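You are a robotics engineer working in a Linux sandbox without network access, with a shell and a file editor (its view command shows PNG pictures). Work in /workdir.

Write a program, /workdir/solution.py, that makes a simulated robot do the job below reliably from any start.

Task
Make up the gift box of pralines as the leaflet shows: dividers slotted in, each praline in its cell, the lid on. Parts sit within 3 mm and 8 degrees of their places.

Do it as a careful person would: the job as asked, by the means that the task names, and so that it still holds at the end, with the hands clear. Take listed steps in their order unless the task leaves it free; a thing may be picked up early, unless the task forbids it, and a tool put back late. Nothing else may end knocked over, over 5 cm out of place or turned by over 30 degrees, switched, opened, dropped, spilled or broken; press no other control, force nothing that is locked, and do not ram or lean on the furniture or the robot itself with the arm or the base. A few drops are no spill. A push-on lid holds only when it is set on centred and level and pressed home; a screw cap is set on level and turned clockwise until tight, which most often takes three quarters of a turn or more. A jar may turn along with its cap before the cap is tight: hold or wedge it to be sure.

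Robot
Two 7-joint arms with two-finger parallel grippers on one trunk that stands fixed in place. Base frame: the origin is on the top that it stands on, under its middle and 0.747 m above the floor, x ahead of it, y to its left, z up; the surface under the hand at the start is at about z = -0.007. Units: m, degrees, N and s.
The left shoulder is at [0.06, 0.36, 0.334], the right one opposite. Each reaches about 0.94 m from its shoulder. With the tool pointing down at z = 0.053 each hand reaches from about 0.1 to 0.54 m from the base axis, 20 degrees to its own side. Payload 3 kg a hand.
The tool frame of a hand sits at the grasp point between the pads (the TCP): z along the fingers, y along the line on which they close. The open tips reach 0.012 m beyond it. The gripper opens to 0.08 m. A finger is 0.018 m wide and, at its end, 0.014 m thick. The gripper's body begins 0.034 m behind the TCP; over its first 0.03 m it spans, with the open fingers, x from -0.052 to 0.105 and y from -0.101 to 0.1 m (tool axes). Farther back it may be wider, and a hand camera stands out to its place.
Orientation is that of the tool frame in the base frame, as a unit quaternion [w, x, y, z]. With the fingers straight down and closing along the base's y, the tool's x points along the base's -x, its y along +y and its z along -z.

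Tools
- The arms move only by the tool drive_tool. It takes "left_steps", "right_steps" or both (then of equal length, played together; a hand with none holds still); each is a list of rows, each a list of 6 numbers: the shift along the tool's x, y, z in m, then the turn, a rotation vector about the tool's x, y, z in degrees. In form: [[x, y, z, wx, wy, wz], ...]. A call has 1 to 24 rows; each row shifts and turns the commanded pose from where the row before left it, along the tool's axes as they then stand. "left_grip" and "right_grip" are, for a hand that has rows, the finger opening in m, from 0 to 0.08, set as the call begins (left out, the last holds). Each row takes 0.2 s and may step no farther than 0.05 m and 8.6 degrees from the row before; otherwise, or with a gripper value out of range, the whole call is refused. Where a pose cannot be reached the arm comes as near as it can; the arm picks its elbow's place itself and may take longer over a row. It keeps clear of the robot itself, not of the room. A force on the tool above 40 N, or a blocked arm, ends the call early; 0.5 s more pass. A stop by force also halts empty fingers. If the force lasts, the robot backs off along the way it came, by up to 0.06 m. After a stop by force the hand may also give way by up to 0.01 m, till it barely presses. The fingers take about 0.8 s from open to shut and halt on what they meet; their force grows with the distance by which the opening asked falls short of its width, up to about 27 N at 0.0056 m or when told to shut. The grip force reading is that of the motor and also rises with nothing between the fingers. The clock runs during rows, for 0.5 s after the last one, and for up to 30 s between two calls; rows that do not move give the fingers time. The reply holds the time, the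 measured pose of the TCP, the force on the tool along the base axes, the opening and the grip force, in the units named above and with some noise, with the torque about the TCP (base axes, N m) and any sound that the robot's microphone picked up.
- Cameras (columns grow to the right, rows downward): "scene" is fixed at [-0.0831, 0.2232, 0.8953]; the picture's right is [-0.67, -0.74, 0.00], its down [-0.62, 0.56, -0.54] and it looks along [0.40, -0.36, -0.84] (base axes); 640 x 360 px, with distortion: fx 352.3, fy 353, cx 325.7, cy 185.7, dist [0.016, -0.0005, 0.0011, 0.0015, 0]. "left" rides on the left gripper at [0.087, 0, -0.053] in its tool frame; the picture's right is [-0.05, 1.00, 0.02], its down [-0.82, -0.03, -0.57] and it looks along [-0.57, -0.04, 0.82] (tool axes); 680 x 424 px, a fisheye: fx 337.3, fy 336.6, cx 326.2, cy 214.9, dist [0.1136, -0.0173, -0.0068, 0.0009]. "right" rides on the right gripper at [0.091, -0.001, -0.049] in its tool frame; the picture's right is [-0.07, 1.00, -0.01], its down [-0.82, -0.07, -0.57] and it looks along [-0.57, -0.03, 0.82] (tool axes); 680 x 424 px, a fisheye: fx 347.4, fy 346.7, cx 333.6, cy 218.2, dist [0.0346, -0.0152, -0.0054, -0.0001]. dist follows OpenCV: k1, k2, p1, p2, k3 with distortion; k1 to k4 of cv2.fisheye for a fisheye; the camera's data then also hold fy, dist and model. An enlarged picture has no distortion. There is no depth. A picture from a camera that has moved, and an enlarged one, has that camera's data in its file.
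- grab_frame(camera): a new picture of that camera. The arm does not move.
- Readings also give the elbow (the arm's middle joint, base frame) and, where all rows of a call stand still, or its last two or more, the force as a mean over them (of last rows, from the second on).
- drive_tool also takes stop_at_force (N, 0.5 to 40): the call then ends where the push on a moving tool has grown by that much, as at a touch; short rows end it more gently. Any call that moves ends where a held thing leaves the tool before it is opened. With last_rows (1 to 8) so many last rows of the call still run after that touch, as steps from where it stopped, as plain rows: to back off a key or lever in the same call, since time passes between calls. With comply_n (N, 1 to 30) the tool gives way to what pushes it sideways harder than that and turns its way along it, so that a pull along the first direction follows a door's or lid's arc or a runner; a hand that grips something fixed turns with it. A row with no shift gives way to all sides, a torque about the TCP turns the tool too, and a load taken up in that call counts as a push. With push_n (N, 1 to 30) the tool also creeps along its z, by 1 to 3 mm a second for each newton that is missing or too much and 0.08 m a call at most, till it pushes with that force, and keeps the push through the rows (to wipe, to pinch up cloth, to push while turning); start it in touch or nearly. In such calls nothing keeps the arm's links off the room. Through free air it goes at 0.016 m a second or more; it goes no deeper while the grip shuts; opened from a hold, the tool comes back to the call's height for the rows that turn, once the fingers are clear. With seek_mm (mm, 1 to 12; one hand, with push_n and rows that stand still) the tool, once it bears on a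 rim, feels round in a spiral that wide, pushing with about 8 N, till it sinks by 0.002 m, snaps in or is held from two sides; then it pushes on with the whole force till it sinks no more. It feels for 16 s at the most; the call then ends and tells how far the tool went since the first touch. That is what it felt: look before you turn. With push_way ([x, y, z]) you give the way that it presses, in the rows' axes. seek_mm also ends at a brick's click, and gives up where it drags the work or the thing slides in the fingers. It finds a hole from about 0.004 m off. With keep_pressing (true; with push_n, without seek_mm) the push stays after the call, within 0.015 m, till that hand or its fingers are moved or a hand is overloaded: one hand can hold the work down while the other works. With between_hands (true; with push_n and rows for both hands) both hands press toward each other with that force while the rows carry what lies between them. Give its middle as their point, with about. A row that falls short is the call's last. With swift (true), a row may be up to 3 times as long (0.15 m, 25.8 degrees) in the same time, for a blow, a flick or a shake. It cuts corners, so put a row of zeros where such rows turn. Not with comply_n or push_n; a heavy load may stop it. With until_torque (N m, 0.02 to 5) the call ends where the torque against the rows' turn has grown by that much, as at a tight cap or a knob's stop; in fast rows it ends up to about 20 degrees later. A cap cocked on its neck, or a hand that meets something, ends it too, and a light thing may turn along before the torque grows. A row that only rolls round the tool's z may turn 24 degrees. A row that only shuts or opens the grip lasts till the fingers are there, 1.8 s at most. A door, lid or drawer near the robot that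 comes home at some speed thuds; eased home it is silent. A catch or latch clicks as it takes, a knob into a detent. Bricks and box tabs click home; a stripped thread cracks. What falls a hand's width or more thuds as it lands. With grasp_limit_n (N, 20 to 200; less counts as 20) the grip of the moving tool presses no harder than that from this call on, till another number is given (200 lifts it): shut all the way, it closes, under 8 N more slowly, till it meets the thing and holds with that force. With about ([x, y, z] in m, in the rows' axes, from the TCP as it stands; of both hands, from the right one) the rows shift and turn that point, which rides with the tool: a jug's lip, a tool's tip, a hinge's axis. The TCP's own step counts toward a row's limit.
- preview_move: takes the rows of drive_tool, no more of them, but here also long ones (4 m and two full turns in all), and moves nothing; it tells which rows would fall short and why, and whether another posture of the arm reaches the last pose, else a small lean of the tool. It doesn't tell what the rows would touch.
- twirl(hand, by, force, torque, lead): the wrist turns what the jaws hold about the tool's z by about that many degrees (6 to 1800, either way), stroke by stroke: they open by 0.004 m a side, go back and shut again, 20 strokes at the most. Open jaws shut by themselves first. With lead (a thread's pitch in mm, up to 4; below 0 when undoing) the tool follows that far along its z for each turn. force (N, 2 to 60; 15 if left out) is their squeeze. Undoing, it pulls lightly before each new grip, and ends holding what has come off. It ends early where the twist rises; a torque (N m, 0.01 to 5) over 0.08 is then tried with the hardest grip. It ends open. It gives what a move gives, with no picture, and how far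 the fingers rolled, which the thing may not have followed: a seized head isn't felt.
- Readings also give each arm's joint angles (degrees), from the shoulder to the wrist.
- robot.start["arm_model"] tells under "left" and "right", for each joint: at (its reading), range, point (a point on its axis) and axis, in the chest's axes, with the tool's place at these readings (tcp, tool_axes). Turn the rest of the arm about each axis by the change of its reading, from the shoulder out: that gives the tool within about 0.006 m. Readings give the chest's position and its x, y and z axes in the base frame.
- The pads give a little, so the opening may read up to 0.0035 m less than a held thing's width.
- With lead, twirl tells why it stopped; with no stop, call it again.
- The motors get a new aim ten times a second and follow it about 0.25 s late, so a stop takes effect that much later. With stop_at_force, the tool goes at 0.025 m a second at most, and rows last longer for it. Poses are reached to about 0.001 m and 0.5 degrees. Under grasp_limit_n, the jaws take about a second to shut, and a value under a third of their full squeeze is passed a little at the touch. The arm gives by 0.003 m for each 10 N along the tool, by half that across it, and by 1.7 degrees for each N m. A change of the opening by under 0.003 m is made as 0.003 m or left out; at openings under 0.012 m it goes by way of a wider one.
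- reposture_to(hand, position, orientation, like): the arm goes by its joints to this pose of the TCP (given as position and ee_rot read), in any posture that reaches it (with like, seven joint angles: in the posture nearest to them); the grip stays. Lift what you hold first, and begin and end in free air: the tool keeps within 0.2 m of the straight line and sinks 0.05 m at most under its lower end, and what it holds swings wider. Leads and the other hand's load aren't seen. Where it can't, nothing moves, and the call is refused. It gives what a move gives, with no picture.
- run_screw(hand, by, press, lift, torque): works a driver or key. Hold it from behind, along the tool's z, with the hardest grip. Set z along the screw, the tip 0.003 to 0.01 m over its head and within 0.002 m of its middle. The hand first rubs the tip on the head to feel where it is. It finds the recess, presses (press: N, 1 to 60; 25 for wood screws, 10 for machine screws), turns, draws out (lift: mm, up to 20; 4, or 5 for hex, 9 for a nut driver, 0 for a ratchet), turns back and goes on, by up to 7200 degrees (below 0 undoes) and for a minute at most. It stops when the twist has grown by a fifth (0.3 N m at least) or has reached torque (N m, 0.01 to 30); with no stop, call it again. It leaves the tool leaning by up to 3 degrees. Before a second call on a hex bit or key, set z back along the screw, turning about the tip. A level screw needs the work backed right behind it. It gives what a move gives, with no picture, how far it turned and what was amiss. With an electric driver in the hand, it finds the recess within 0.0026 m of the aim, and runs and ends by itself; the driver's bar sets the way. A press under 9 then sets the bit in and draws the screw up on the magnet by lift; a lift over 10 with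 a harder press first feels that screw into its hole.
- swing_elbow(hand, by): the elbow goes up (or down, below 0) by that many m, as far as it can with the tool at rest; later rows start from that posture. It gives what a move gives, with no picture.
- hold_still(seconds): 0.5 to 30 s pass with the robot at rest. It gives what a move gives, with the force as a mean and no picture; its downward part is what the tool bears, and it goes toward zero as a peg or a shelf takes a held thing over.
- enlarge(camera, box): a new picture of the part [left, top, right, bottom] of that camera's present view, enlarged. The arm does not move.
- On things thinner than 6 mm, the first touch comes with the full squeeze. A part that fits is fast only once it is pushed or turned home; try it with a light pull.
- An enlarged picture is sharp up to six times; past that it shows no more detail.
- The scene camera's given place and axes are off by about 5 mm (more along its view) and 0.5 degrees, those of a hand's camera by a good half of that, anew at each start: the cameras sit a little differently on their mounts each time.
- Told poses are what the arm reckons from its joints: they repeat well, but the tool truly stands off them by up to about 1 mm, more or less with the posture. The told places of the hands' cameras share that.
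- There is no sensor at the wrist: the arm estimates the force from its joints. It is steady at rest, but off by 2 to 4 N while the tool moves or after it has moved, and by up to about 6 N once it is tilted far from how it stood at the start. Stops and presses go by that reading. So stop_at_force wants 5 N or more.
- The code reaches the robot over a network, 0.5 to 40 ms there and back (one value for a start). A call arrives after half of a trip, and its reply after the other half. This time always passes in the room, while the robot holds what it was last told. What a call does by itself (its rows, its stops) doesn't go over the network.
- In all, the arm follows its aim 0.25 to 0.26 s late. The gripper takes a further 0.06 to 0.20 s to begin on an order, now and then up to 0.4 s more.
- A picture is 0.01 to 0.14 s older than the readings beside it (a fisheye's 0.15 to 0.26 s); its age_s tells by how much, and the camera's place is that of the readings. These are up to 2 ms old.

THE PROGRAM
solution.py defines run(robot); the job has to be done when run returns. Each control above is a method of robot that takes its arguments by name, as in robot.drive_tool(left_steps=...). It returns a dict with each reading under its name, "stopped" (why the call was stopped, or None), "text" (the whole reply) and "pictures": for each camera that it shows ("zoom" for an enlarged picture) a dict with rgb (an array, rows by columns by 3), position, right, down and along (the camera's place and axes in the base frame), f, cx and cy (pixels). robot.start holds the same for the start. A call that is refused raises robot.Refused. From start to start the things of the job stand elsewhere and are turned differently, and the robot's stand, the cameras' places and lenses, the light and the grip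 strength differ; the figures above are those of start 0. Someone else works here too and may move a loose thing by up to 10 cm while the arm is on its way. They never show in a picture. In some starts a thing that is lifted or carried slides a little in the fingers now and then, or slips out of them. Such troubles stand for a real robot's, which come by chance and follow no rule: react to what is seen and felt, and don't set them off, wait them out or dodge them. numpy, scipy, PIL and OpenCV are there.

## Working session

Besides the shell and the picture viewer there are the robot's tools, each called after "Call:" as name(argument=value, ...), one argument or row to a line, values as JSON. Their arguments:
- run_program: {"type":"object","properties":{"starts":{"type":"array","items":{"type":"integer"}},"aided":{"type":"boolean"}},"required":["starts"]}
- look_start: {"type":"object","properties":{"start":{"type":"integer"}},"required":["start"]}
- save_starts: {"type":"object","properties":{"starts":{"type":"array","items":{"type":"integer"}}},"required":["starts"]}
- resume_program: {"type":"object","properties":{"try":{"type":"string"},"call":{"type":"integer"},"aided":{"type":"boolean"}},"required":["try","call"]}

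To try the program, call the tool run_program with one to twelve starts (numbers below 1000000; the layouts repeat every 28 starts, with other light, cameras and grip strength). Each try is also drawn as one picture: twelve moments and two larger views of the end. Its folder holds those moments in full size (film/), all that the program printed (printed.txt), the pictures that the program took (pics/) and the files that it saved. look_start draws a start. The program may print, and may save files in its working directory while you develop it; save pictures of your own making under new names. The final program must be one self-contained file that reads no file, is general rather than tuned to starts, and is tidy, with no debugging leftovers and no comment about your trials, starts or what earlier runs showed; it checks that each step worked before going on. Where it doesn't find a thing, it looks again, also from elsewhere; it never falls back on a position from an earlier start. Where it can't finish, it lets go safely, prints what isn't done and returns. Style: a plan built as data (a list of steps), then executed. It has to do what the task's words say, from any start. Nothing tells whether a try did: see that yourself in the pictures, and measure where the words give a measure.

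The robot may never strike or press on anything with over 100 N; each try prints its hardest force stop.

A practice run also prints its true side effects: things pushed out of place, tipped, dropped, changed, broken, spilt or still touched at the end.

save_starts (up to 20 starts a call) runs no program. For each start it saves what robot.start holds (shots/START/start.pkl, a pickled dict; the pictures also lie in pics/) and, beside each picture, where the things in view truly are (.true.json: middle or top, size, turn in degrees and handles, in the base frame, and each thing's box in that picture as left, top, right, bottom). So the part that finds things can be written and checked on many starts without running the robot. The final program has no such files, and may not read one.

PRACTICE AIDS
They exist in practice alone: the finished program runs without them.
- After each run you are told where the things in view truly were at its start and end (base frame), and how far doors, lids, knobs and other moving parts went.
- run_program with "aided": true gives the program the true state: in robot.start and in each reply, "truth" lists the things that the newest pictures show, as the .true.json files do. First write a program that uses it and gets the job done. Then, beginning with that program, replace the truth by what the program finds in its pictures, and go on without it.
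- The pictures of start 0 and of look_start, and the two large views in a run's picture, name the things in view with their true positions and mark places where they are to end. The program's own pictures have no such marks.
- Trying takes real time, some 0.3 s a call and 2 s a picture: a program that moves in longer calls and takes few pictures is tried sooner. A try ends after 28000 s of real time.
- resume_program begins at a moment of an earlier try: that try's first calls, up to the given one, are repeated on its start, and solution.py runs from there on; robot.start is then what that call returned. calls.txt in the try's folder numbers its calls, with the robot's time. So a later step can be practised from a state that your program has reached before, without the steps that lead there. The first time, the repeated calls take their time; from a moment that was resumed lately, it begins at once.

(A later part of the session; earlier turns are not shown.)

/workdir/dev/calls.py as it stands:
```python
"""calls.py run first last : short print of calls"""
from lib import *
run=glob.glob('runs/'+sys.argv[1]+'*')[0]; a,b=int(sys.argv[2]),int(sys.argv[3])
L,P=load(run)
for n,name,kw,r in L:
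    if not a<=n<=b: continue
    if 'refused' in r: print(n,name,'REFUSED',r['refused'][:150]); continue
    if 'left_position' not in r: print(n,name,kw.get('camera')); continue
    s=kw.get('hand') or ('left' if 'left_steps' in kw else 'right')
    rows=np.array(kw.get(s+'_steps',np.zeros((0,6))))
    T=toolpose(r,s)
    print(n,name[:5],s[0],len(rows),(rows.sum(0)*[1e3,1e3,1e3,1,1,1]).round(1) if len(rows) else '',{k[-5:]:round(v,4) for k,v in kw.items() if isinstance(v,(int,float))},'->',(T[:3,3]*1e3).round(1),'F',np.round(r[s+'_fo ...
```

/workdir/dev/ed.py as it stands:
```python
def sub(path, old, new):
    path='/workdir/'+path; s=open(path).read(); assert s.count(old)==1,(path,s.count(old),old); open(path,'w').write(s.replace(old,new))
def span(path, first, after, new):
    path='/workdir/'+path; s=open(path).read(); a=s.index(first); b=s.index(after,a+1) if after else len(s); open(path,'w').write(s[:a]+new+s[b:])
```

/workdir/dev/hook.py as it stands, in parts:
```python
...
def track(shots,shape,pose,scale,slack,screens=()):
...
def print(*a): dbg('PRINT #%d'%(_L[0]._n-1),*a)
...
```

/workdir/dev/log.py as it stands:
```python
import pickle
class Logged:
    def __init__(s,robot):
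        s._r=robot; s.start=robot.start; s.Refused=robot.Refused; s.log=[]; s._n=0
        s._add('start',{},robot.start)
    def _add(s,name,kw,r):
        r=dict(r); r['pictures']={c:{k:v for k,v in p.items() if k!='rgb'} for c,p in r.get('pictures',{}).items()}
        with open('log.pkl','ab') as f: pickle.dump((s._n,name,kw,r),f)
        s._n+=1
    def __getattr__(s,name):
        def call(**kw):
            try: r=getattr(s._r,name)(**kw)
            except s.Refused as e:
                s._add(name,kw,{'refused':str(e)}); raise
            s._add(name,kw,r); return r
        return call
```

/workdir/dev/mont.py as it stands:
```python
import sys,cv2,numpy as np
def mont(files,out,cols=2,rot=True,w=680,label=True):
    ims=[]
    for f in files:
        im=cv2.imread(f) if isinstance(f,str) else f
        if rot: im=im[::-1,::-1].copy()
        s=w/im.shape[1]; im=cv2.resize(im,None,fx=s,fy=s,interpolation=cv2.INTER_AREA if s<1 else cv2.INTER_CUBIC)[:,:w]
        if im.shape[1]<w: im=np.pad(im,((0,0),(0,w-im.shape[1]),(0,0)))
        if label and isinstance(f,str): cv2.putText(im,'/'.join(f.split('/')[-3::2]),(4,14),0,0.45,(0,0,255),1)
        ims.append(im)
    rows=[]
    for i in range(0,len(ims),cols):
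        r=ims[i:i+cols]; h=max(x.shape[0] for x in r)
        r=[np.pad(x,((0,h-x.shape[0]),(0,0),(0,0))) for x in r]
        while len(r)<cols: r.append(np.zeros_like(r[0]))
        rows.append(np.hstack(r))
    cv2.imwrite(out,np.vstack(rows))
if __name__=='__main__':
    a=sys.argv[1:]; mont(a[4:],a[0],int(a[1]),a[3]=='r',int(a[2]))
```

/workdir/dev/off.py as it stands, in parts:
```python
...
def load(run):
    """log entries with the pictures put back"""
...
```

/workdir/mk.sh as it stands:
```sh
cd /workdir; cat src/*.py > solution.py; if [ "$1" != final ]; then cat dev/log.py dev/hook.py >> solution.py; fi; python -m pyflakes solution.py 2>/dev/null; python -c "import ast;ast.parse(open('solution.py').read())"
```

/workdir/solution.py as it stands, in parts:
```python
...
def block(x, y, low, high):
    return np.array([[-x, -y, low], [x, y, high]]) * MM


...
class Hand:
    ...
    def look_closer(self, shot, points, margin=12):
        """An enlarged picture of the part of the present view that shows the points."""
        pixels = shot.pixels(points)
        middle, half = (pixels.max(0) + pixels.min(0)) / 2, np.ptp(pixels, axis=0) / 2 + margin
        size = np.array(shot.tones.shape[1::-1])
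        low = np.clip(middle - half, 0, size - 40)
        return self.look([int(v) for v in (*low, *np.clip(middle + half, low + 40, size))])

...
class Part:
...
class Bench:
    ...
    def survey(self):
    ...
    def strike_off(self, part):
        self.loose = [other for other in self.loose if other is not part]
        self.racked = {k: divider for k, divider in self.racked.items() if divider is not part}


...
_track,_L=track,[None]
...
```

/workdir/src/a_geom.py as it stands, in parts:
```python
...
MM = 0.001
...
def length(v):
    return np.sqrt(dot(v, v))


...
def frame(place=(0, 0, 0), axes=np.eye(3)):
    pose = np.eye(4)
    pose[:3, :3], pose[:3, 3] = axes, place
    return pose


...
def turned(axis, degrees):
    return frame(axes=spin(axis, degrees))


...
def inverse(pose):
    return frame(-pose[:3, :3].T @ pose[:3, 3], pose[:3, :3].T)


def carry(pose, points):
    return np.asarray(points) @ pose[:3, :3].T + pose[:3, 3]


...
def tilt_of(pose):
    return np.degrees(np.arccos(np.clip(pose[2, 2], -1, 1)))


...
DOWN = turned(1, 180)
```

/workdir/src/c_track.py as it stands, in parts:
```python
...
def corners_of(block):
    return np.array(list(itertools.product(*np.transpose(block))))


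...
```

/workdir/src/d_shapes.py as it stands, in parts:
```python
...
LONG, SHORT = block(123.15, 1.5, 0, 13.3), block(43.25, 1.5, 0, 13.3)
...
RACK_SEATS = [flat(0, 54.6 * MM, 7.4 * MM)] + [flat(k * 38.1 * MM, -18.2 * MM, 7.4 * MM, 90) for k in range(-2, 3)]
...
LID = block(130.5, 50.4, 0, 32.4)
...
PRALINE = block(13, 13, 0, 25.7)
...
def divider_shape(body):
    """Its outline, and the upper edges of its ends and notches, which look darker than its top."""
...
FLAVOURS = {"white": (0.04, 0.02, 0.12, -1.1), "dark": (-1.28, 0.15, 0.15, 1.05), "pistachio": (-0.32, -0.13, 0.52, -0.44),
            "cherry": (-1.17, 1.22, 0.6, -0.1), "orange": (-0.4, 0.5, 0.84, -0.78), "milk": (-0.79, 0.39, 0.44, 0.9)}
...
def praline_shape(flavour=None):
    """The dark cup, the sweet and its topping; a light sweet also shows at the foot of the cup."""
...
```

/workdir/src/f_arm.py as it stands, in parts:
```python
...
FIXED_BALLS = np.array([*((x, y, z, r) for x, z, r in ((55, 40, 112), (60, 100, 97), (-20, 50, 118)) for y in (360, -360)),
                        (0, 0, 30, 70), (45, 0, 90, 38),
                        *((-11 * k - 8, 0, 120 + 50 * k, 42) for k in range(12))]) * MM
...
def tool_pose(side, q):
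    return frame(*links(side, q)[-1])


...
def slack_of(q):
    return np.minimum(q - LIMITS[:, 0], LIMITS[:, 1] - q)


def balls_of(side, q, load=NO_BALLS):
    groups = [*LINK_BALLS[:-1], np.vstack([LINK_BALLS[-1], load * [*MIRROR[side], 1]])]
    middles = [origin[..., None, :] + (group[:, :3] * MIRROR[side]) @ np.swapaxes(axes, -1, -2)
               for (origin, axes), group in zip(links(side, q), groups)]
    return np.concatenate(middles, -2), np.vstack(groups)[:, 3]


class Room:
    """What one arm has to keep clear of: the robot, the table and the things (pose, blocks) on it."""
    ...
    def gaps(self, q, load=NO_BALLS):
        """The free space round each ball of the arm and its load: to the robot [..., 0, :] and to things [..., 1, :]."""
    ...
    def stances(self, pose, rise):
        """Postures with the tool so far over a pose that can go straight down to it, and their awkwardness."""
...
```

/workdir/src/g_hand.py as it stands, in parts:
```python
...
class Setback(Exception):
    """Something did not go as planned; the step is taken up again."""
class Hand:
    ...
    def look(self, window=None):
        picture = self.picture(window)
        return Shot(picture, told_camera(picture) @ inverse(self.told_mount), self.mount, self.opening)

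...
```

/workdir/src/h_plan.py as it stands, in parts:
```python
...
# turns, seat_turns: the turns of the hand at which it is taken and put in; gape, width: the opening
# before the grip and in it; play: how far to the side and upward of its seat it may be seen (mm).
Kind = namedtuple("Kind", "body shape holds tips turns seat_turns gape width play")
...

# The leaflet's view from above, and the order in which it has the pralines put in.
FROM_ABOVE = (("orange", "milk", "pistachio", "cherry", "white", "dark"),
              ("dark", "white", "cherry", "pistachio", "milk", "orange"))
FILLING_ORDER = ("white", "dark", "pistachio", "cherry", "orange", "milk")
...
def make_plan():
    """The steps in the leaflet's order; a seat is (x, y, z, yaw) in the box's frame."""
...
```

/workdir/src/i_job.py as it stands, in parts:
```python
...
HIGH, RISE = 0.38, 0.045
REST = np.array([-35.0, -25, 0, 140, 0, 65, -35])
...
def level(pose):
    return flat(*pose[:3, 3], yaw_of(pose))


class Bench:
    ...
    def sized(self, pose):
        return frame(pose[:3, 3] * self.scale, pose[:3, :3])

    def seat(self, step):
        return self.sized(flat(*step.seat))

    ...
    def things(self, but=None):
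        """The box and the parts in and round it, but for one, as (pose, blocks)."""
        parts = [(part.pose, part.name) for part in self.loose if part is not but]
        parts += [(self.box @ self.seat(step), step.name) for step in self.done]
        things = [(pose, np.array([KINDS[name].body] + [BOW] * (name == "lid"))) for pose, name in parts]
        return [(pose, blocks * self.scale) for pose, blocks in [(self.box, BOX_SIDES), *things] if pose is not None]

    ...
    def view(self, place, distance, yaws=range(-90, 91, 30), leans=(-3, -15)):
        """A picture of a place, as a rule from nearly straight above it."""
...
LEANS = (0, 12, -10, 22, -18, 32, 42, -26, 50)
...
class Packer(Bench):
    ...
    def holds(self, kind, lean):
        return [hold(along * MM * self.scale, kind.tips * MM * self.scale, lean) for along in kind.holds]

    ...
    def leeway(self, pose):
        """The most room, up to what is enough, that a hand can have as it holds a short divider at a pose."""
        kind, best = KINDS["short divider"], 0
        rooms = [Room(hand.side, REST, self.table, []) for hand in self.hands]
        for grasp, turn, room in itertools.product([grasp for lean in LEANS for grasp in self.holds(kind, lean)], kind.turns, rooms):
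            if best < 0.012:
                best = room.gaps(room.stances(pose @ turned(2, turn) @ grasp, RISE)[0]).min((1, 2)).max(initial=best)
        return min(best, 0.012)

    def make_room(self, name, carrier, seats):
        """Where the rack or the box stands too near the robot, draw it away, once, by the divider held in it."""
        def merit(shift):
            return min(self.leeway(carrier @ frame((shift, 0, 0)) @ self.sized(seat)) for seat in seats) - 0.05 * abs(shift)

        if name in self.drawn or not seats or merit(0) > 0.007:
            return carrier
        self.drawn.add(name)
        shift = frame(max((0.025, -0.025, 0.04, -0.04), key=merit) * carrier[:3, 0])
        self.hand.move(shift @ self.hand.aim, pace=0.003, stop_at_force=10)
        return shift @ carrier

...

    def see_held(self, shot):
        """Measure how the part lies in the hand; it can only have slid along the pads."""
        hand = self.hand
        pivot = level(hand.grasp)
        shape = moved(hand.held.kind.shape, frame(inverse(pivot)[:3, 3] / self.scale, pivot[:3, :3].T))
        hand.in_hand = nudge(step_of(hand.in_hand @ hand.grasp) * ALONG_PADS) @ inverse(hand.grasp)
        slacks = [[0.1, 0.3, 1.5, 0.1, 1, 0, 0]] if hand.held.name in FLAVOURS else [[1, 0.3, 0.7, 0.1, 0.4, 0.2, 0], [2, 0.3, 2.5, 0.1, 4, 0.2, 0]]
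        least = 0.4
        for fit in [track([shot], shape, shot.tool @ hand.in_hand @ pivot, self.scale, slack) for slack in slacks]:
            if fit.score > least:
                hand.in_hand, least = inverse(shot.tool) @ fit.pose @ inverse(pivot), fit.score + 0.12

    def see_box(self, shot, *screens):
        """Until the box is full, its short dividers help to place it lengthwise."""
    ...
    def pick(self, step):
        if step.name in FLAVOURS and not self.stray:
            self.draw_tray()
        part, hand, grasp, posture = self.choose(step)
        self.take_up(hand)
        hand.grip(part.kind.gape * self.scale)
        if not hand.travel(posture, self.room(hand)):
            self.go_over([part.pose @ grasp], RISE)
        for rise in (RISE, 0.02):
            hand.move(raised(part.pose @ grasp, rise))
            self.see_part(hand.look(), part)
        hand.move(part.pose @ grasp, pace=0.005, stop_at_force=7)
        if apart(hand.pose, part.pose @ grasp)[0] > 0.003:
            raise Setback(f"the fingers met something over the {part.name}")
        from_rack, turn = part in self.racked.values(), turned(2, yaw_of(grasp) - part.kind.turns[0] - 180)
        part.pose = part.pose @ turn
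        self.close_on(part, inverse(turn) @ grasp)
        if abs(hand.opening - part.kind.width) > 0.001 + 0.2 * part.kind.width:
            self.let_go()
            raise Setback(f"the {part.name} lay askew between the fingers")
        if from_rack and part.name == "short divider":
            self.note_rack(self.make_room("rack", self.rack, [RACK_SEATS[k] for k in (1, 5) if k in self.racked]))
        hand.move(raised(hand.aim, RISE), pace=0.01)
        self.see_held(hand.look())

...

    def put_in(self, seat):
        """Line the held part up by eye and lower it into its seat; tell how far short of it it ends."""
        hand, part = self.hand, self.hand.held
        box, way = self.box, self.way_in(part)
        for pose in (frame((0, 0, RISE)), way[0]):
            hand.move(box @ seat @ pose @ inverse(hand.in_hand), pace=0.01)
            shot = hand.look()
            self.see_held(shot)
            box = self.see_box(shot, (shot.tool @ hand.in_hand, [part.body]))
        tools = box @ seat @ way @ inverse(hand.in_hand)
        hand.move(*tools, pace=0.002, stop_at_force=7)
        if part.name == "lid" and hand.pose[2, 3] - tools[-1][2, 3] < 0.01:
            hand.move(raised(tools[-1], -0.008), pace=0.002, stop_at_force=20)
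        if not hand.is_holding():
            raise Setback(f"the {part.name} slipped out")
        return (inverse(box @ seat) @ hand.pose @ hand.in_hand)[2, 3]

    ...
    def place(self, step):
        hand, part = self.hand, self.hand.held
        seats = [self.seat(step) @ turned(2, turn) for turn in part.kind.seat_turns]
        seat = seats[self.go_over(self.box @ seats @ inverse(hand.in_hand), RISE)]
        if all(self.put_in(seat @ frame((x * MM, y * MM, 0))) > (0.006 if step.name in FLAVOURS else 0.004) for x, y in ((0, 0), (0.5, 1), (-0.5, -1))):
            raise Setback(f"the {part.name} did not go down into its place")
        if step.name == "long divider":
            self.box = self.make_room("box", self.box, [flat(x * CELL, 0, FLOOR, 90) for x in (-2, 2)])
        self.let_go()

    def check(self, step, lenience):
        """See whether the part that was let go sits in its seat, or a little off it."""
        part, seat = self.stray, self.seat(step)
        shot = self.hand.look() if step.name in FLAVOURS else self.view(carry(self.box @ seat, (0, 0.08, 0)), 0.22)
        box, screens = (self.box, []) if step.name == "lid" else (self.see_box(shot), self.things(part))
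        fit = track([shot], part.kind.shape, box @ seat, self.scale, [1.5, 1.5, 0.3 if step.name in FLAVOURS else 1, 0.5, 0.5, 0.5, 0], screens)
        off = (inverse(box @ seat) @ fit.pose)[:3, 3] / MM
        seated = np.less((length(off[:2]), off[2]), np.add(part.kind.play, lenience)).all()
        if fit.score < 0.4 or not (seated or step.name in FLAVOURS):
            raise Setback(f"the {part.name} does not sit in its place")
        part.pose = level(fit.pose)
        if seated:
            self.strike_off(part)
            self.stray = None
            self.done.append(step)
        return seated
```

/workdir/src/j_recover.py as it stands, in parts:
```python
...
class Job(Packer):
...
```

```bash
cd /workdir/dev; python - <<'E'
from ed import *
span('src/h_plan.py','# before the grip and in it;','\n\n# The leaflet','''# before the grip and in it; slack: the freedom of its fit as its seat is checked; play: how far to the
# side and upward of their places its corners may then be seen (mm).
Kind = namedtuple("Kind", "body shape holds tips turns seat_turns gape width slack play")
KINDS = {
    "long divider": Kind(LONG, divider_shape(LONG), (-60, -80, -20, 20), 4, (0, 180), (0, 180), 0.02, 0.003,
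                         (0.3, 2, 0, 0.5, 0, 1, 0), (2.8, 3)),
    "short divider": Kind(SHORT, divider_shape(SHORT), (18, -18), 4, (0, 180), (0, 180), 0.02, 0.003,
                          (0.3, 2, 0, 0.5, 0, 2.6, 0), (2.8, 3)),
    "lid": Kind(LID, lid_shape, (0,), 36, (90, 270), (0, 180), 0.045, 0.023, (2, 2, 3, 2, 1, 0.7, 0), (6, 8)),
    **{flavour: Kind(PRALINE, praline_shape(flavour), (0,), 14, range(0, 360, 10), (45, 135, 225, 315), 0.0335, 0.0249,
                     (1.5, 1.5, 0.3, 0, 0, 0, 0), (2.2, 4)) for flavour in FLAVOURS}}''')
span('src/i_job.py','        shot = self.hand.look() if step.name in FLAVOURS else self.view(','        if fit.score < 0.4 or not','''        shot = self.hand.look() if step.name in FLAVOURS else self.view(carry(self.box @ seat, (0, 0.09, 0)), 0.22)
        box, screens = (self.box, []) if step.name == "lid" else (self.see_box(shot), self.things(part))
        fit = track([shot], part.kind.shape, box @ seat, self.scale, part.kind.slack, screens)
        off = (carry(inverse(box @ seat) @ fit.pose, corners_of(part.body)) - corners_of(part.body)) / MM
        seated = np.less((length(off[:, :2]).max(), off[:, 2].max()), np.add(part.kind.play, lenience)).all()
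''')
sub('src/i_job.py','''    def see_held(self, shot):
        """Measure how the part lies in the hand; it can only have slid along the pads."""''','''    def see_held(self, shot, lengthwise):
        """Measure how the part lies in the hand; it can only have slid along the pads, and lengthwise by so many mm."""''')
sub('src/i_job.py','''        slacks = [[0.1, 0.3, 1.5, 0.1, 1, 0, 0]] if hand.held.name in FLAVOURS else [[1, 0.3, 0.7, 0.1, 0.4, 0.2, 0], [2, 0.3, 2.5, 0.1, 4, 0.2, 0]]
        least = 0.4
''','''        slacks, least = [[lengthwise, 0.3, 0.7, 0.1, 0.4, 0.2, 0], [lengthwise, 0.3, 2.5, 0.1, 4, 0.2, 0]], 0.4
        if hand.held.name in FLAVOURS:
            slacks = [[0.1, 0.3, 1.5, 0.1, 1, 0, 0]]
''')
sub('src/i_job.py','self.see_held(hand.look())','self.see_held(hand.look(), 1)')
sub('src/i_job.py','            self.see_held(shot)\n','            self.see_held(shot, slide)\n')
sub('src/i_job.py','def put_in(self, seat):','def put_in(self, seat, slide):')
span('src/i_job.py','        if all(self.put_in(seat @ frame(','            raise Setback(f"the {part.name} did not go','''        shortfalls = (self.put_in(seat @ frame((x * MM, y * MM, 0)), slide) for x, y, slide in ((0, 0, 0.1), (0.5, 1, 0.1), (-0.5, -1, 1)))
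        if all(shortfall > (0.006 if step.name in FLAVOURS else 0.004) for shortfall in shortfalls):
''')
E
cd ..; python dev/calls.py 037_start31 179 210 j | cut -c1-230 | head -c 5000;  grep -nE -A1 'choose|make_room' runs/037_start31/dbg.txt | grep -E 'left|right' | cut -c1-120
```

```text
179 drive r 1 [0. 0. 0. 0. 0. 0.] {'_grip': 0.0208} -> [ 314.9 -169.8  122. ] F [ 1. -2. -2.] o 0.0211  [-48.  36.  79. 145. -30.  72.  33.]
180 repos r 0  {} -> [318.1 -25.2 102.2] F [ 1. -3.  0.] o 0.0211  [-17.  47.  63. 124. -22.  73.  44.]
181 repos r 0  {} -> [217.9 184.4  73.9] F [ 1. -4.  1.] o 0.0211  [ 18.  64.  55.  96. -13.  74.  58.]
182 reposture_to REFUSED it found no way there; nothing moved
183 drive r 7 [21.1 76.8 39.2  0.1  2.1  1. ] {} -> [167.8 233.1  66.6] F [ 2. -3. -0.] o 0.0211  [ 27.  69.  54.  88. -11.  74.  61.]
184 hold_ r 0  {'conds': 0.5} -> [168.2 233.1  67. ] F [ 2. -3. -0.] o 0.0211  [ 27.  69.  54.  88. -11.  74.  61.]
185 drive r 1 [0. 0. 0. 0. 0. 0.] {'_grip': 0.0311} -> [168.1 233.1  66.9] F [ 2. -3. -0.] o 0.0311  [ 27.  69.  54.  88. -11.  74.  61.]
186 drive r 6 [ 34.3   0.1 -29.2   0.    0.    0. ] {} -> [167.9 232.6 111.7] F [ 2. -2.  1.] o 0.0311  [26. 64. 57. 90. -9. 76. 62.]
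187 repos r 0  {} -> [242.6 212.5 180.4] F [-0. -2.  0.] o 0.0311  [22. 45. 50. 98.  4. 71. 64.]
188 repos r 0  {} -> [253.6 185.9 274.4] F [-0. -3.  0.] o 0.0311  [ 19.  20.  47. 110.  18.  66.  72.]
189 repos r 0  {} -> [184.4 164.5 363.8] F [ 0. -1.  0.] o 0.0311  [ 22.  -8.  46. 122.  33.  63.  84.]
190 drive r 1 [0. 0. 0. 0. 0. 0.] {'_grip': 0.08} -> [184.9 164.5 363.7] F [ 0. -1.  0.] o 0.08  [ 22.  -8.  46. 122.  34.  63.  84.]
191 grab_frame right
192 repos r 0  {} -> [405.2 -40.6 360.4] F [ 1. -2.  1.] o 0.08  [  6. -14.  30. 127.  22.  72.  49.]
193 repos r 0  {} -> [ 481.8 -273.5  359.4] F [ 0. -0.  1.] o 0.08  [-12. -19.  19. 132.  11.  73.  15.]
194 repos r 0  {} -> [ 436.2 -533.2  360.8] F [-1. -2. -0.] o 0.08  [-28. -24.   3. 138.   1.  67. -23.]
195 repos r 0  {} -> [ 397.5 -596.1  360.9] F [-1. -2.  0.] o 0.08  [-34. -25.  -1. 140.  -0.  65. -35.]
196 drive l 1 [0. 0. 0. 0. 0. 0.] {'_grip': 0.08} -> [397.9 596.9 360.2] F [ 0. -1. -1.] o 0.08  [-34. -25.  -1. 140.  -0.  65. -34.]
197 grab_frame left
198 enlarge left
199 drive l 1 [0. 0. 0. 0. 0. 0.] {'_grip': 0.0208} -> [397.8 596.8 360.5] F [ 0. -2. -1.] o 0.0209  [-34. -25.  -1. 140.  -0.  65. -34.]
200 repos l 0  {} -> [468.7 512.7 299. ] F [-1. -0.  1.] o 0.0209  [ -2. -12. -19. 134.  -2.  67. -23.]
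201 repos l 0  {} -> [491.9 439.7 249.1] F [-1.  1.  1.] o 0.0209  [ 19.  -2. -31. 131.   3.  70. -16.]
202 repos l 0  {} -> [474.4 361.4 199.5] F [-0.  1. -0.] o 0.0209  [ 46.   7. -50. 132.  12.  73. -11.]
203 repos l 0  {} -> [400.2 288.4 147. ] F [-1.  0.  0.] o 0.0209  [ 69.  16. -63. 139.  26.  76.  -9.]
204 repos l 0  {} -> [266.2 252.2 101.2] F [-0.  1.  0.] o 0.0209  [ 95.  27. -76. 155.  44.  79. -13.]
205 reposture_to REFUSED it found no way there; nothing moved
206 drive l 7 [44.1 35.4 80.6  0.7  1.8 -4.4] {} -> [171.5 263.1  82.8] F [-0.  1. -1.] o 0.0209  [110.  23. -84. 170.  50.  72. -12.]
207 drive l 3 [ -1.8 -14.8  27.2  -0.2  -0.4   0.1] {} -> [171.2 262.8  82.1] F [-0.  1. -1.] o 0.0209  [110.  23. -84. 170.  51.  72. -12.]
208 hold_ r 0  {'conds': 0.5} -> [ 398.1 -595.6  360.8] F [-2. -2. -0.] o 0.08  [-34. -25.  -1. 140.  -1.  65. -34.]
209 drive l 1 [0. 0. 0. 0. 0. 0.] {'_grip': 0.0309} -> [171.2 262.8  82.1] F [-0.  1. -1.] o 0.0309  [110.  23. -84. 170.  51.  72. -12.]
210 drive l 6 [ 34.6  -0.1 -28.8   0.    0.    0. ] {} -> [171.2 262.5 127.2] F [ 1. -1. -2.] o 0.0309  [ 131.   33. -106.  171.   48.   86.  -10.]
102-    right [0.2277 0.1831 0.0015] lean -0 [ 22.  30.  42. 133. -42.  30.  -8.]
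121-    right [ 0.1779  0.0855 -0.0002] lean 22 [ 40.  26.  28. 133.   8.  39.  44.]
140-    right [0.1675 0.1229 0.0013] lean -0 [110.  27. -31. 134.  32.  26.  36.]
159-    right [0.1565 0.1613 0.0009] lean 22 [ 21.  47.  53. 118. -26.  47.  72.]
178-    right [0.1449 0.199  0.0007] lean 42 [ 19.  69.  61.  99. -25.  68.  70.]
197-    right [0.1336 0.237  0.0001] lean 50 [ 30.  70.  54.  86. -11.  74.  62.]
205-    left [0.1333 0.2368 0.0015] lean 50 [112.  37. -82. 168.  59.  84. -19.]
216-    left [0.1325 0.2387 0.0015] lean 50 [-68. -36.  98. 169.  58.  82. -18.]
224-    right [0.1344 0.2347 0.0015] lean 50 [-151.  -69. -126.   87.  -10.   74.   62.]
232-    right [0.1332 0.2365 0.0015] lean 50 [-159.  -86. -108.   85.  -33.   80.   75.]
240-    left [0.1334 0.2365 0.0015] lean 50 [113.  38. -82. 168.  59.  84. -19.]
248-    left [0.1323 0.2389 0.0015] lean 50 [-68. -36.  98. 169.  58.  82. -18.]
256-    left [0.1327 0.2355 0.0015] lean 50 [113.  39. -82. 168.  60.  85. -19.]
```

```bash
cd /workdir; sed -n '1,200p' src/f_arm.py | grep -vE '^\s*$' | sed -n '1,30p;62,150p' | cut -c1-190
```

```text
# ---------------------------------------------------------------- the arms' postures and paths
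SHOULDER = np.array([0.06, -0.36, 0.334])
UPPER, CRANK, FORE, WRIST, TOOL = 0.316, 0.0825, 0.384, 0.088, 0.207
LIMITS = np.array([[-164, 164], [-99, 99], [-164, 164], [6, 174], [-164, 164], [-33, 179], [-209, 119]], float)
MIRROR = {"right": np.array([1.0, 1, 1]), "left": np.array([1.0, -1, 1])}
# Balls (x, y, z, radius in mm) that cover each link of the right arm, and the robot's fixed parts
# with the berth that the arms' controller keeps from them.
LINK_BALLS = [np.array(balls) * MM for balls in (
    [(0, -80, 0, 60), (0, -30, 0, 60), (0, -40, -60, 60), (0, 0, -120, 60), (0, 0, -170, 60)],
    [(0, 30, 0, 60), (0, 80, 0, 60), (0, 40, 60, 60), (0, 0, 120, 60), (0, 0, 170, 60)],
    [(-82, 0, -100, 60), (-50, 30, -40, 55), (0, 60, 0, 55), (0, 20, 0, 55)],
    [(-80, 0, 95, 60), (0, -20, 0, 55), (0, -60, 0, 55), (-50, -30, 40, 55)],
    [(0, 0, -220, 60), (0, 50, -180, 50), (0, 80, -130, 35), (0, 90, -70, 35), (0, 70, 0, 85)],
    [(0, 0, 0, 50), (-85, 0, 10, 48), (-85, 0, -40, 68)],
    [(0, 0, -135, 47), (0, -70, -120, 25), (90, 0, -56, 20), (55, 0, -75, 15), (-40, 0, -70, 20),
     *((0, y, z, 29) for y in (-75, -40, 0, 40, 75) for z in (-85, -62))])]
FIXED_BALLS = np.array([*((x, y, z, r) for x, z, r in ((55, 40, 112), (60, 100, 97), (-20, 50, 118)) for y in (360, -360)),
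                        (0, 0, 30, 70), (45, 0, 90, 38),
                        *((-11 * k - 8, 0, 120 + 50 * k, 42) for k in range(12))]) * MM
NO_BALLS = np.zeros((0, 4))
def links(side, q):
    """Frames (origin, axes) of the turret, upper arm, elbow, forearm, wrist and tool."""
    q = np.asarray(q, float)
    r1 = spin(2, q[..., 0])
    r2 = r1 @ spin(1, q[..., 1])
    r3 = r2 @ spin(2, q[..., 2])
    r4 = r3 @ spin(1, q[..., 3])
    r5 = r4 @ spin(2, q[..., 4])
    r6 = r5 @ spin(1, q[..., 5])
    r7 = r6 @ spin(2, q[..., 6])
    return np.array(found)
def tool_pose(side, q):
    return frame(*links(side, q)[-1])
def jacobian(side, q):
    """Shift (m) and turn (rad) of the tool for a radian of each joint."""
    frames = links(side, q)
    columns = []
    for (origin, axes), k in zip(frames, (2, 1, 2, 1, 2, 1, 2)):
        axis = axes[..., k] * (MIRROR[side][1] if k == 2 else 1)
        columns.append(np.concatenate([np.cross(axis, frames[-1][0] - origin), axis], -1))
    return np.stack(columns, -1)
def risen(side, q, height):
    """The postures that the least turning of the joints gives as the tool goes straight up."""
    for _ in range(5):
        q = q + np.degrees(np.linalg.pinv(jacobian(side, q))[..., 2] * height / 5)
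    return q
def slack_of(q):
    return np.minimum(q - LIMITS[:, 0], LIMITS[:, 1] - q)
def balls_of(side, q, load=NO_BALLS):
    groups = [*LINK_BALLS[:-1], np.vstack([LINK_BALLS[-1], load * [*MIRROR[side], 1]])]
    middles = [origin[..., None, :] + (group[:, :3] * MIRROR[side]) @ np.swapaxes(axes, -1, -2)
               for (origin, axes), group in zip(links(side, q), groups)]
    return np.concatenate(middles, -2), np.vstack(groups)[:, 3]
class Room:
    """What one arm has to keep clear of: the robot, the table and the things (pose, blocks) on it."""
    def __init__(self, side, other_posture, table, things, balked=()):
        self.side, self.table, self.balked = side, table, balked
        middles, radii = balls_of("left" if side == "right" else "right", other_posture)
        self.balls = np.vstack([np.column_stack([middles, radii + 0.034]), FIXED_BALLS])
        self.blocks = [(inverse(pose @ frame(body.mean(0))), np.ptp(body, axis=0) / 2) for pose, blocks in things for body in blocks]
    def clearance(self, points):
        """How far points lie from the nearest block."""
        nearest = np.ones(points.shape[:-1])
        for back, half in self.blocks:
            beyond = np.abs(carry(back, points)) - half
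            nearest = np.minimum(nearest, length(np.maximum(beyond, 0)) + np.minimum(beyond.max(-1), 0))
        return nearest
    def gaps(self, q, load=NO_BALLS):
        """The free space round each ball of the arm and its load: to the robot [..., 0, :] and to things [..., 1, :]."""
        middles, radii = balls_of(self.side, q, load)
        moving, hand = middles[..., 10:, :], middles[..., 22:, :]
        robot = (length(moving[..., None, :] - self.balls[:, :3]) - self.balls[:, 3]).min(-1)
        own = (length(hand[..., None, :] - middles[..., None, :10, :]) - radii[:10]).min(-1)
        own[..., 4:] -= 0.03
        robot[..., 12:] = np.minimum(robot[..., 12:], own)
        return np.stack([robot, np.minimum(moving[..., 2] - self.table, self.clearance(moving))], -2) - radii[10:]
    def stances(self, pose, rise):
        """Postures with the tool so far over a pose that can go straight down to it, and their awkwardness."""
        q = postures(self.side, pose[:3, 3], pose[:3, :3], np.arange(-200.0, 112, 4)).reshape(-1, 7)
        q = q[(slack_of(np.nan_to_num(q, nan=999)) > 4).all(1)]
        ends = np.stack([q, risen(self.side, q, rise)])
        slack, gap = slack_of(ends).min(0), self.gaps(ends).min((0, 3))
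        agility = np.linalg.svd(jacobian(self.side, ends) * np.repeat([1, 0.3], 3)[:, None], compute_uv=False)[..., -1].min(0)
        cost = (3 * (np.maximum(1 - slack / [30, 25, 30, 12, 30, 20, 25], 0) ** 2).sum(1)
                + 6 * np.maximum(1 - gap.min(1) / 0.03, 0) ** 2 + 1000 * np.maximum(0.006 - gap[:, 0], 0)
                + 6 * np.maximum(1 - agility / 0.08, 0) ** 2
                + sum(12 * np.exp(-(length(ends[1] - posture) / 45) ** 2) for posture in self.balked))
        fine = (slack.min(1) > 3) & (gap > [-0.015, 0.004]).all(1) & (agility > 0.025)
        return ends[1, fine], cost[fine]
    def path(self, start, goal, load, attempt):
        """Postures from start to goal that keep the tool's height and lean and stay clear; None if none is found."""
        sweep = length(np.diff(links(self.side, np.linspace(start, goal, 9))[-1][0], axis=0)).sum()
        count = int(np.clip(max(np.abs(goal - start).max() / 10, sweep / 0.05) + 4 + 2 * attempt, 4, 40))
        share = np.linspace(0, 1, count + 1)[:, None]
        way = start + share * (goal - start)
        way += np.sin(np.pi * share) * np.random.default_rng(attempt).normal(size=7) * 8 * attempt
        ends = np.array([np.r_[tool_pose(self.side, q)[2]] for q in (start, goal)])
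        arch = np.sqrt(np.abs(np.sin(np.pi * share))) * [0, 0, 0, max(0.08 * attempt - ends[:, 3].mean(), 0)]
        wanted = (ends[0] + share * (ends[1] - ends[0]) + arch)[1:-1, None]
        given = self.gaps(way[[0, -1]], load).min(0)
        margin = np.minimum(given, 0.045)
        def faults(q):
            place, axes = links(self.side, q)[-1]
            bearing = (np.concatenate([axes[..., 2, :], place[..., 2:]], -1) - wanted) * [20, 20, 20, 150]
            crowding = np.maximum(margin - self.gaps(q, load), 0).reshape(*q.shape[:-1], -1)
            return np.concatenate([bearing, 900 * crowding, 2.5 * np.maximum(8 - slack_of(q), 0)], -1)
        inner = count - 1
        springs = np.kron(2 * np.eye(inner) - np.eye(inner, k=1) - np.eye(inner, k=-1), np.eye(7))
        for _ in range(40):
            tried = faults(way[1:-1, None] + 0.05 * np.eye(8, 7, -1))
            rates = (tried[:, 1:] - tried[:, :1]) / 0.05
            stiffness = springs + block_diag(*(rates @ np.swapaxes(rates, 1, 2) + 0.3 * np.eye(7)))
            pull = np.diff(way, 2, axis=0) - dot(rates, tried[:, :1])
            step = np.linalg.solve(stiffness, pull.ravel()).reshape(-1, 7)
            way[1:-1] += 0.7 * step * min(1, 12 / np.abs(step).max(initial=1e-9))
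            if np.abs(step).max() < 0.3:
                break
        dense = np.vstack([way[:-1] + k * np.diff(way, axis=0) for k in (0.25, 0.5, 0.75, 1)])
        least = np.minimum(given - [[0.01], [0.004]], [[0.013], [0.022]])
```

```bash
cd /workdir; cat > dev/j13.py <<'E'
"""my gaps at the postures where the controller fell short"""
from lib import *
seen=[]
for run in sorted(glob.glob('runs/0[23]*')):
    try: L,P=load(run)
    except Exception: continue
    for n,name,kw,r in L:
        if not isinstance(r,dict) or name!='drive_tool': continue
        ks=[k for k in r if 'out of reach' in k]
        if not ks: continue
        side=ks[0].split()[0]; o='left' if side=='right' else 'right'
        q=np.array(r[side+'_joint angles'])
        if any(length(q-p)<12 for p in seen): continue
        seen.append(q)
        room=Room(side,np.array(r[o+'_joint angles']),0,[])
        g=room.gaps(q)[0]; m,rad=balls_of(side,q); k=g.argmin()
        d=length(m[10+k]-room.balls[:,:3])-room.balls[:,3]-rad[10+k]
        tcp=tool_pose(side,q)[:3,3]; dt=length(tcp-FIXED_BALLS[:,:3])-FIXED_BALLS[:,3]
        print(run[5:],n,side,(tcp*1e3).round(),'gap %.0f ball %d vs %d (%.0f)'%(g.min()*1e3,k+10,d.argmin()-len(d)+len(FIXED_BALLS),d.min()*1e3),'tcp %.0f'%(dt.min()*1e3),'lean %.0f'%tilt_of(tool_pose(side,q)@DOWN),'slack %.0f'%slack_of(q).min(),(ks[0]+str(r[ks[0]]))[24:150] if len(seen)<3 else '')
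E
python dev/j13.py 2>&1| tr -s ' ' | head -c 4000; sed -n '/least = np.minimum(given/,$p' src/f_arm.py
```

```text
028_start13 693 left [ 53. -210. 76.] gap 6 ball 22 vs -35 (6) tcp 42 lean 42 slack 34 approached as far as the arm canrow 1 (row 1: the arm would meet the robot's body; short by 0.003 m and 3.0 degrees)
033_start32 247 left [ 141. -249. 81.] gap -11 ball 22 vs -35 (-11) tcp 34 lean 49 slack 43 approached as far as the arm canrow 8 (row 8: the arm would meet the robot's body; short by 0.011 m and 2.0 degrees)
033_start32 266 right [ 164. -284. 97.] gap 6 ball 28 vs 3 (37) tcp 32 lean 50 slack 5 
033_start32 305 right [ 149. -252. 77.] gap 15 ball 40 vs 3 (15) tcp 36 lean 23 slack 5 
033_start32 308 right [ 148. -253. 108.] gap 18 ball 40 vs 3 (25) tcp 42 lean 23 slack 0 
037_start31 183 right [168. 233. 67.] gap 9 ball 22 vs -35 (9) tcp 61 lean 50 slack 30 
037_start31 207 left [171. 263. 82.] gap 12 ball 32 vs 2 (12) tcp 45 lean 50 slack 4 
037_start31 226 left [171. 264. 83.] gap 12 ball 32 vs 2 (12) tcp 44 lean 50 slack 5 
037_start31 255 right [167. 238. 80.] gap 13 ball 40 vs 2 (13) tcp 58 lean 50 slack 22 
037_start31 312 left [170. 258. 83.] gap 12 ball 32 vs 2 (12) tcp 47 lean 51 slack 2 
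        least = np.minimum(given - [[0.01], [0.004]], [[0.013], [0.022]])
        return way if (self.gaps(dense, load) > least).all() and slack_of(way[1:]).min() > 2 else None


def corners_on(way):
    """The few postures of a path between which it is nearly straight."""
    first = 0
    for last in range(2, len(way)):
        stretch = way[first:last + 1]
        if np.ptp(stretch, axis=0).max() > 40 or np.abs(stretch - np.linspace(way[first], way[last], len(stretch))).max() > 1:
            first = last - 1
            yield way[first]
    yield way[-1]
```

```bash
cd /workdir; sh mk.sh; cat dev/t_gap.py | head -30; python - <<'E' | head -c 1200
import pickle; L=pickle.load(open('/workdir/dev/layouts.pkl','rb')); print(type(L),len(L)); x=L[0] if not isinstance(L,dict) else list(L.values())[0]; print(str(x)[:700])
E
```

```text
"""best robot gap for each part/seat in each layout"""
from t_dry import *
def best_gap(j,pose,kind,turns):
    best=(-99,)
    for side in ('left','right'):
        room=Room(side,REST,-1,[]); tab=Room(side,REST,j.table,[])
        for lean in (0,22,-18,32,42,48):
            for hold in kind.holds:
                for t in turns:
                    T=pose@turned(2,t)@j.hold(*hold,lean); q=postures(side,T[:3,3],T[:3,:3],np.arange(-200.,112,6)).reshape(-1,7); q=q[(slack_of(np.nan_to_num(q,nan=999))>4).all(1)]
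                    if len(q): q=q[tab.gaps(q).min(1)>.004]
                    if len(q): best=max(best,(round(2e3*room.gaps(q).min(1).max()),side[0],lean))
            if best[0]>62: return best
    return best
def one(i):
    d=LY[i]; j=Job.__new__(Job); j.table,j.scale,j.box,j.rack=d['z'],d['scale'],d['box'],d['rack']; out=[]
    for k in range(6): kind=KINDS['short divider' if k else 'long divider']; out.append((best_gap(j,j.rack@j.sized(RACK_SEATS[k]),kind,(0,180)),'r%d'%k))
    for k,s in enumerate(make_plan()): kind=KINDS[s.name]; out.append((best_gap(j,j.box@j.seat(s),kind,[kind.turns[0]+t for t in kind.seat_turns]),'s%d'%k))
    for n,c in true_pralines(i): out.append((best_gap(j,flat(c[0],c[1],j.table+.004),KINDS[n],range(0,360,40)),n[:2]))
    return '%d %s'%(i,[(o[1],*o[0]) for o in sorted(out) if o[0][0]<60])
if __name__=='__main__':
    for t in Pool(2).map(one,range(28)):
        if '[]' not in t: print(t.replace("'",''))
<class 'list'> 28
{'z': -0.007, 'scale': 1.0361904761904763, 'box': array([[-0.8660254,  0.5      ,  0.       ,  0.217    ],
       [-0.5      , -0.8660254,  0.       , -0.178    ],
       [ 0.       ,  0.       ,  1.       , -0.007    ],
       [ 0.       ,  0.       ,  0.       ,  1.       ]]), 'rack': array([[ 1.39996625e-01,  9.90151969e-01, -1.51212825e-04,
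         2.09507801e-01],
       [-9.90139593e-01,  1.39994108e-01, -5.02351904e-03,
         1.22149567e-01],
       [-4.95287837e-03,  8.52997515e-04,  9.99987371e-01,
        -8.52549471e-03],
       [ 0.00000000e+00,  0.00000000e+00,  0.00000000e+00,
         1.00000000e+00]]), 'lid': array([[-9.99761151e-01, -2.18460101e-02,  6.27218240e-04,
    
```

```bash
cd /workdir; nproc; cat > dev/t_gap.py <<'E'
"""best robot gap for the rack's and the box's seats in each layout, with shifts"""
from lib import *
from multiprocessing import Pool
LY=pickle.load(open('dev/layouts.pkl','rb'))
def best_gap(j,pose,kind,turns,cap=.025):
    best=-.02; rooms=[Room(s,REST,j.table,[]) for s in('left','right')]
    for g,t,room in itertools.product([g for lean in LEANS for g in j.holds(kind,lean)],turns,rooms):
        if best<cap: best=room.gaps(room.stances(pose@turned(2,t)@g,RISE)[0]).min((1,2)).max(initial=best)
    return round(min(best,cap)*1e3)
def one(i):
    d=LY[i]; j=Job.__new__(Job); j.table,j.scale,j.box,j.rack=d['z'],d['scale'],d['box'],level(d['rack']); out=[]; S=KINDS['short divider']
    def rack(x): return min(best_gap(j,j.rack@frame((x,0,0))@j.sized(RACK_SEATS[k]),S,(0,180)) for k in(1,5))
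    def box(x): return min(best_gap(j,j.box@frame((x,0,0))@j.seat(s),S,(0,180)) for s in make_plan()[1:3])
    def cells(x): return min(best_gap(j,j.box@frame((x,0,0))@j.seat(s),KINDS[s.name],(45,135,225,315)) for s in make_plan() if s.name in('dark','orange'))
    for f in(rack,box,cells):
        if f(0)<25: out.append((f.__name__,[f(x) for x in(-.04,-.025,0,.025,.04)]))
    return '%d %s'%(i,out)
if __name__=='__main__':
    for t in Pool(2).map(one,range(28)):
        if '[]' not in t: print(t.replace("'",''))
E
time python dev/t_gap.py | head -c 2500
```

```text
2
3 [(rack, [-20, -20, 9, 20, 25])]
5 [(rack, [-20, -20, -8, 13, 22])]
13 [(box, [-20, -20, 5, 22, 25])]
23 [(rack, [-20, 9, 23, 25, 25])]
real	0m10.023s
user	0m18.903s
sys	0m0.177s
```

```bash
cd /workdir/dev; python - <<'E'
from ed import *
sub('src/i_job.py','if best < 0.012:','if best < 0.022:')
sub('src/i_job.py','return min(best, 0.012)','return min(best, 0.022)')
sub('src/i_job.py','merit(0) > 0.007','merit(0) > 0.016')
sub('src/f_arm.py','1000 * np.maximum(0.006 - gap[:, 0], 0)','700 * np.maximum(0.013 - gap[:, 0], 0)')
E
cd ..
sh mk.sh; cat dev/probe_drop.py dev/dr.sh; sed -n '1,22p' dev/t_col.py | cut -c1-200; sh dev/dr.sh 036 | head -c 3000
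```

```text
def _run(robot):
    job=resumed(robot,6); dice=np.random.default_rng(int(job.scale*1e4)); TR=[]
    add=robot._add
    def spy(name,kw,r):
        add(name,kw,r)
        if r.get('truth'): TR[:]=r['truth']
    robot._add=spy
    for step in make_plan()[6:18]:
        try:
            job.pick(step); part=job.hand.held; slip(job,step,dice); job.let_go(); job.stray=None
            shot=job.view(part.pose[:2,3],.35); n=robot._n-1
            c=[t for t in TR if t['name']==step.name+' praline' and all(length(t['centre'][:2]-p.pose[:2,3])>.012 for p in job.loose if p is not part)]
            if not c:
                job.hand.look_closer(shot,carry(flat(*part.pose[:2,3],0),rectangle(.04,.04,0)))
                c=[t for t in TR if t['name']==step.name+' praline' and all(length(t['centre'][:2]-p.pose[:2,3])>.012 for p in job.loose if p is not part)]
            job.strike_off(part)
            if not c: dbg('DROP',n,step.name,part.pose[:3,3].round(3).tolist(),None); continue
            c=c[0]; at=flat(*c['centre'],c['yaw']); ns=[n]
            for side in (0,1,-1):
                with contextlib.suppress(Setback):
                    shot=job.view(carry(at,(0,.09*side,0)),.24) if side else shot
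                    job.hand.look_closer(shot,carry(at,corners_of(block(14,14,-14,14))),25); ns.append(robot._n-1)
            dbg('DROP',ns,step.name,part.pose[:3,3].round(3).tolist(),c)
            with open('drops.pkl','ab') as f: pickle.dump((ns,tuple(step),part.pose,c,job.box,job.table,job.scale,[(p.name,p.pose) for p in job.loose],{h.side:(h.mount,h.told_mount) for h in job.hands}),f)
        except Setback as e:
            print(e); job.draw_back(); job.empty_hands(); job.stray=None
grep -hE '^(!! #[0-9]+ [a-z_]+:|DROP|END|Trace|[A-Za-z]*Error|    #)' runs/$1*/dbg.txt | sed -E "s/'(name|size|foot_top_z)': (\[[^]]*\]|'[^']*'),? ?//g; s/'centre': //; s/\[([0-9]+),[0-9, ]*\]/\1/" | cut -c1-150 | head -40
"""colours of true pralines in far and near views"""
from ov import *
from t_dry import true_pralines, LY
import re
from multiprocessing import Pool
def mounts(B,F):
    M={}
    for e in F:
        if e[1]!='calibrate': M[B[max(k for k in B if k<=e[0])]['cam']]=(inverse(e[7])@e[6],inverse(e[7])@told_camera(B[max(k for k in B if k<=e[0])]))
    return M
def shot_at(p,M): rgb(p); m,told=M[p['cam']]; return Shot(p,told_camera(p)@inverse(told),m,p['last'][p['cam']+'_opening'])
def shots_of(src):
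    if isinstance(src,int):
        T,P=survey(src); k=2 if P[2]['cam']==P[3]['cam'] else 5
        s=shot(P[k]); s.screens=[]; f=track([s],pads_shape(.08),s.tool,1,[4,3,4,.3,.3,.3,0]); l=LY[src]
        yield (src,3),shot(P[3],inverse(f.pose)@s.tool),[(t['name'].split()[0],t['centre']) for t in T if t['name'].endswith(' praline')],l['z'],l['scale']
        return
    L,B,F=opened(src); M=mounts(B,F); m=re.search(r'scale (\S+) table (\S+)',open('runs/'+src+'/dbg.txt').read()); far=near=0
    for n in np.random.default_rng(0).permutation(sorted(B)):
        p=B[n]; tp=[(t['name'].split()[0],t['centre']) for t in p['reply'].get('truth') or [] if t['name'].endswith(' praline') and t['tilt']<5 and t['centre'][2]<.022]
        if p['cam'] not in M or 'dist' not in p or len(tp)<4 or not m: continue
        hi=p['position'][2]>.3; far+=hi; near+=not hi
    #38 mi0.84 pi0.82 or0.81 da0.81 mi0.81 ch0.80 pi0.79 or0.79 ch0.78 da0.78 wh0.74 wh0.72
    #58 da0.77 mi0.76 pi0.76 mi0.75 wh0.72 ch0.70 ch0.69 pi0.68 or0.68 da0.67 or0.67 wh0.60
DROP 77 white [0.18, -0.087, 0.049] {[0.063, 0.027, 0.013], 'yaw': -55.0, 'tilt': 0, }
DROP 119 white [0.243, -0.083, 0.064] {[0.063, 0.027, 0.013], 'yaw': -55.0, 'tilt': 0, }
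DROP 164 dark [0.357, -0.019, 0.05] {[0.403, -0.012, 0.013], 'yaw': -78.0, 'tilt': 0, }
DROP 205 dark [0.228, -0.055, 0.057] {[0.403, -0.012, 0.013], 'yaw': -78.0, 'tilt': 0, }
!! #221 pick: the pistachio is not where it was
DROP 248 pistachio [0.294, 0.114, 0.05] None
!! #257 pick: the fingers met something over the cherry
!! #268 pick: the fingers met something over the cherry
DROP 291 orange [0.26, -0.064, 0.048] None
DROP 314 orange [0.37, 0.047, 0.05] {[0.42, 0.16, 0.013], 'yaw': 43.0, 'tilt': 0, }
DROP 343 milk [0.183, -0.103, 0.049] None
!! #354 pick: the fingers met something over the milk
END cpu 71
```

```bash
cd /workdir; grep -E 'pick lid' runs/037*/dbg.txt; cat > dev/probe_top.py <<'E'
def _run(robot):
    job=Job(robot); job.find_pralines=lambda:None; job.racked={}; job.find_dividers=lambda:None; fb=job.find_box
    def find_box():
        fb(); job.done=make_plan()[:18]; del job.find_box
    job.find_box=find_box; job.survey()
    for d in (.22,.17):
      for step in sorted(make_plan()[6:18],key=lambda s:s.seat):
        seat=job.seat(step); job.done.remove(step); part=Part(step.name,job.box@seat,job.scale); job.loose.append(part)
        try:
            shot=job.view(part.pose[:2,3],d); box=job.see_box(shot)
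            fit=_track([shot],part.kind.shape,box@seat,job.scale,part.kind.slack,job.things(part))
            z=job.hand.look_closer(shot,carry(box@seat,corners_of(block(22,22,0,20))),5)
            f2=_track([z],part.kind.shape,box@seat,job.scale,part.kind.slack,job.things(part))
            with open('top.pkl','ab') as f: pickle.dump((robot._n-1,d,step.name,seat,box,tuple(fit),tuple(f2),job.scale,shot.eye),f)
        except Setback as e: print(e)
        job.strike_off(part); job.done.append(step)
E
sh mk.sh; cat dev/probe_top.py >> solution.py
```

```text
runs/037_start32/dbg.txt:#576 pick lid cpu 99
runs/037_start38/dbg.txt:#588 pick lid cpu 107
runs/037_start41/dbg.txt:#671 pick lid cpu 155
runs/037_start46/dbg.txt:#711 pick lid cpu 104
```

Call:
resume_program(
  try="037_start41",
  call=671,
  aided=true,
)

```text
start 41: the program ran to its end; ended at 987 s after 126 calls; force stops 0; side effects: none; picture: runs/038_start41/film.png
truly, at the start (base frame, m): long praline box middle [0.218, 0.16, 0.007], turned -48.0 degrees; long gold divider middle [0.465, 0.434, 0.012], turned -100.0 degrees; short gold divider middle [0.41, 0.519, 0.012], turned -100.0 degrees; short gold divider middle [0.403, 0.483, 0.012], turned -100.0 degrees; short gold divider middle [0.397, 0.446, 0.012], turned -100.0 degrees; short gold divider middle [0.39, 0.41, 0.012], turned -100.0 degrees; short gold divider middle [0.384, 0.374, 0.012], turned -100.0 degrees; dark praline middle [0.174, -0.203, 0.015], turned -36.0 degrees; white praline middle [0.063, -0.163, 0.015], turned 123.0 degrees; cherry praline middle [0.147, -0.237, 0.015], turned -123.0 degrees; pistachio praline middle [0.238, -0.074, 0.015], turned -16.0 degrees; milk praline middle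 [0.105, -0.166, 0.015], turned -7.0 degrees; orange praline middle [0.084, -0.086, 0.015], turned -137.0 degrees; dark praline middle [0.14, -0.127, 0.015], turned -37.0 degrees; white praline middle [0.167, -0.075, 0.015], turned -155.0 degrees; cherry praline middle [0.049, -0.214, 0.015], turned 20.0 degrees
truly, at the end (base frame, m): long praline box middle [0.242, 0.144, 0.007], turned -49.0 degrees; long gold divider middle [0.242, 0.144, 0.009], turned 131.0 degrees; short gold divider middle [0.293, 0.085, 0.009], turned 131.0 degrees; short gold divider middle [0.216, 0.173, 0.009], turned 131.0 degrees; short gold divider middle [0.268, 0.114, 0.009], turned 131.0 degrees; short gold divider middle [0.242, 0.144, 0.009], turned 131.0 degrees; short gold divider middle [0.191, 0.202, 0.009], turned -48.0 degrees; dark praline middle [0.323, 0.086, 0.015], turned 1.0 degrees; white praline middle [0.295, 0.113, 0.015], turned 99.0 degrees; cherry praline middle [0.214, 0.146, 0.015], turned 102.0 degrees; pistachio praline middle [0.242, 0.119, 0.015], turned 11.0 degrees; milk praline middle [0.217, 0.2, 0.015], turned -31.0 degrees; orange praline middle [0.192, 0.23, 0.015], turned -141.0 degrees; dark praline middle [0.163, 0.205, 0.015], turned -72.0 degrees; white praline middle [0.19, 0.175, 0.015], turned 171.0 degrees; cherry praline middle [0.272, 0.142, 0.015], turned -83.0 degrees
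```

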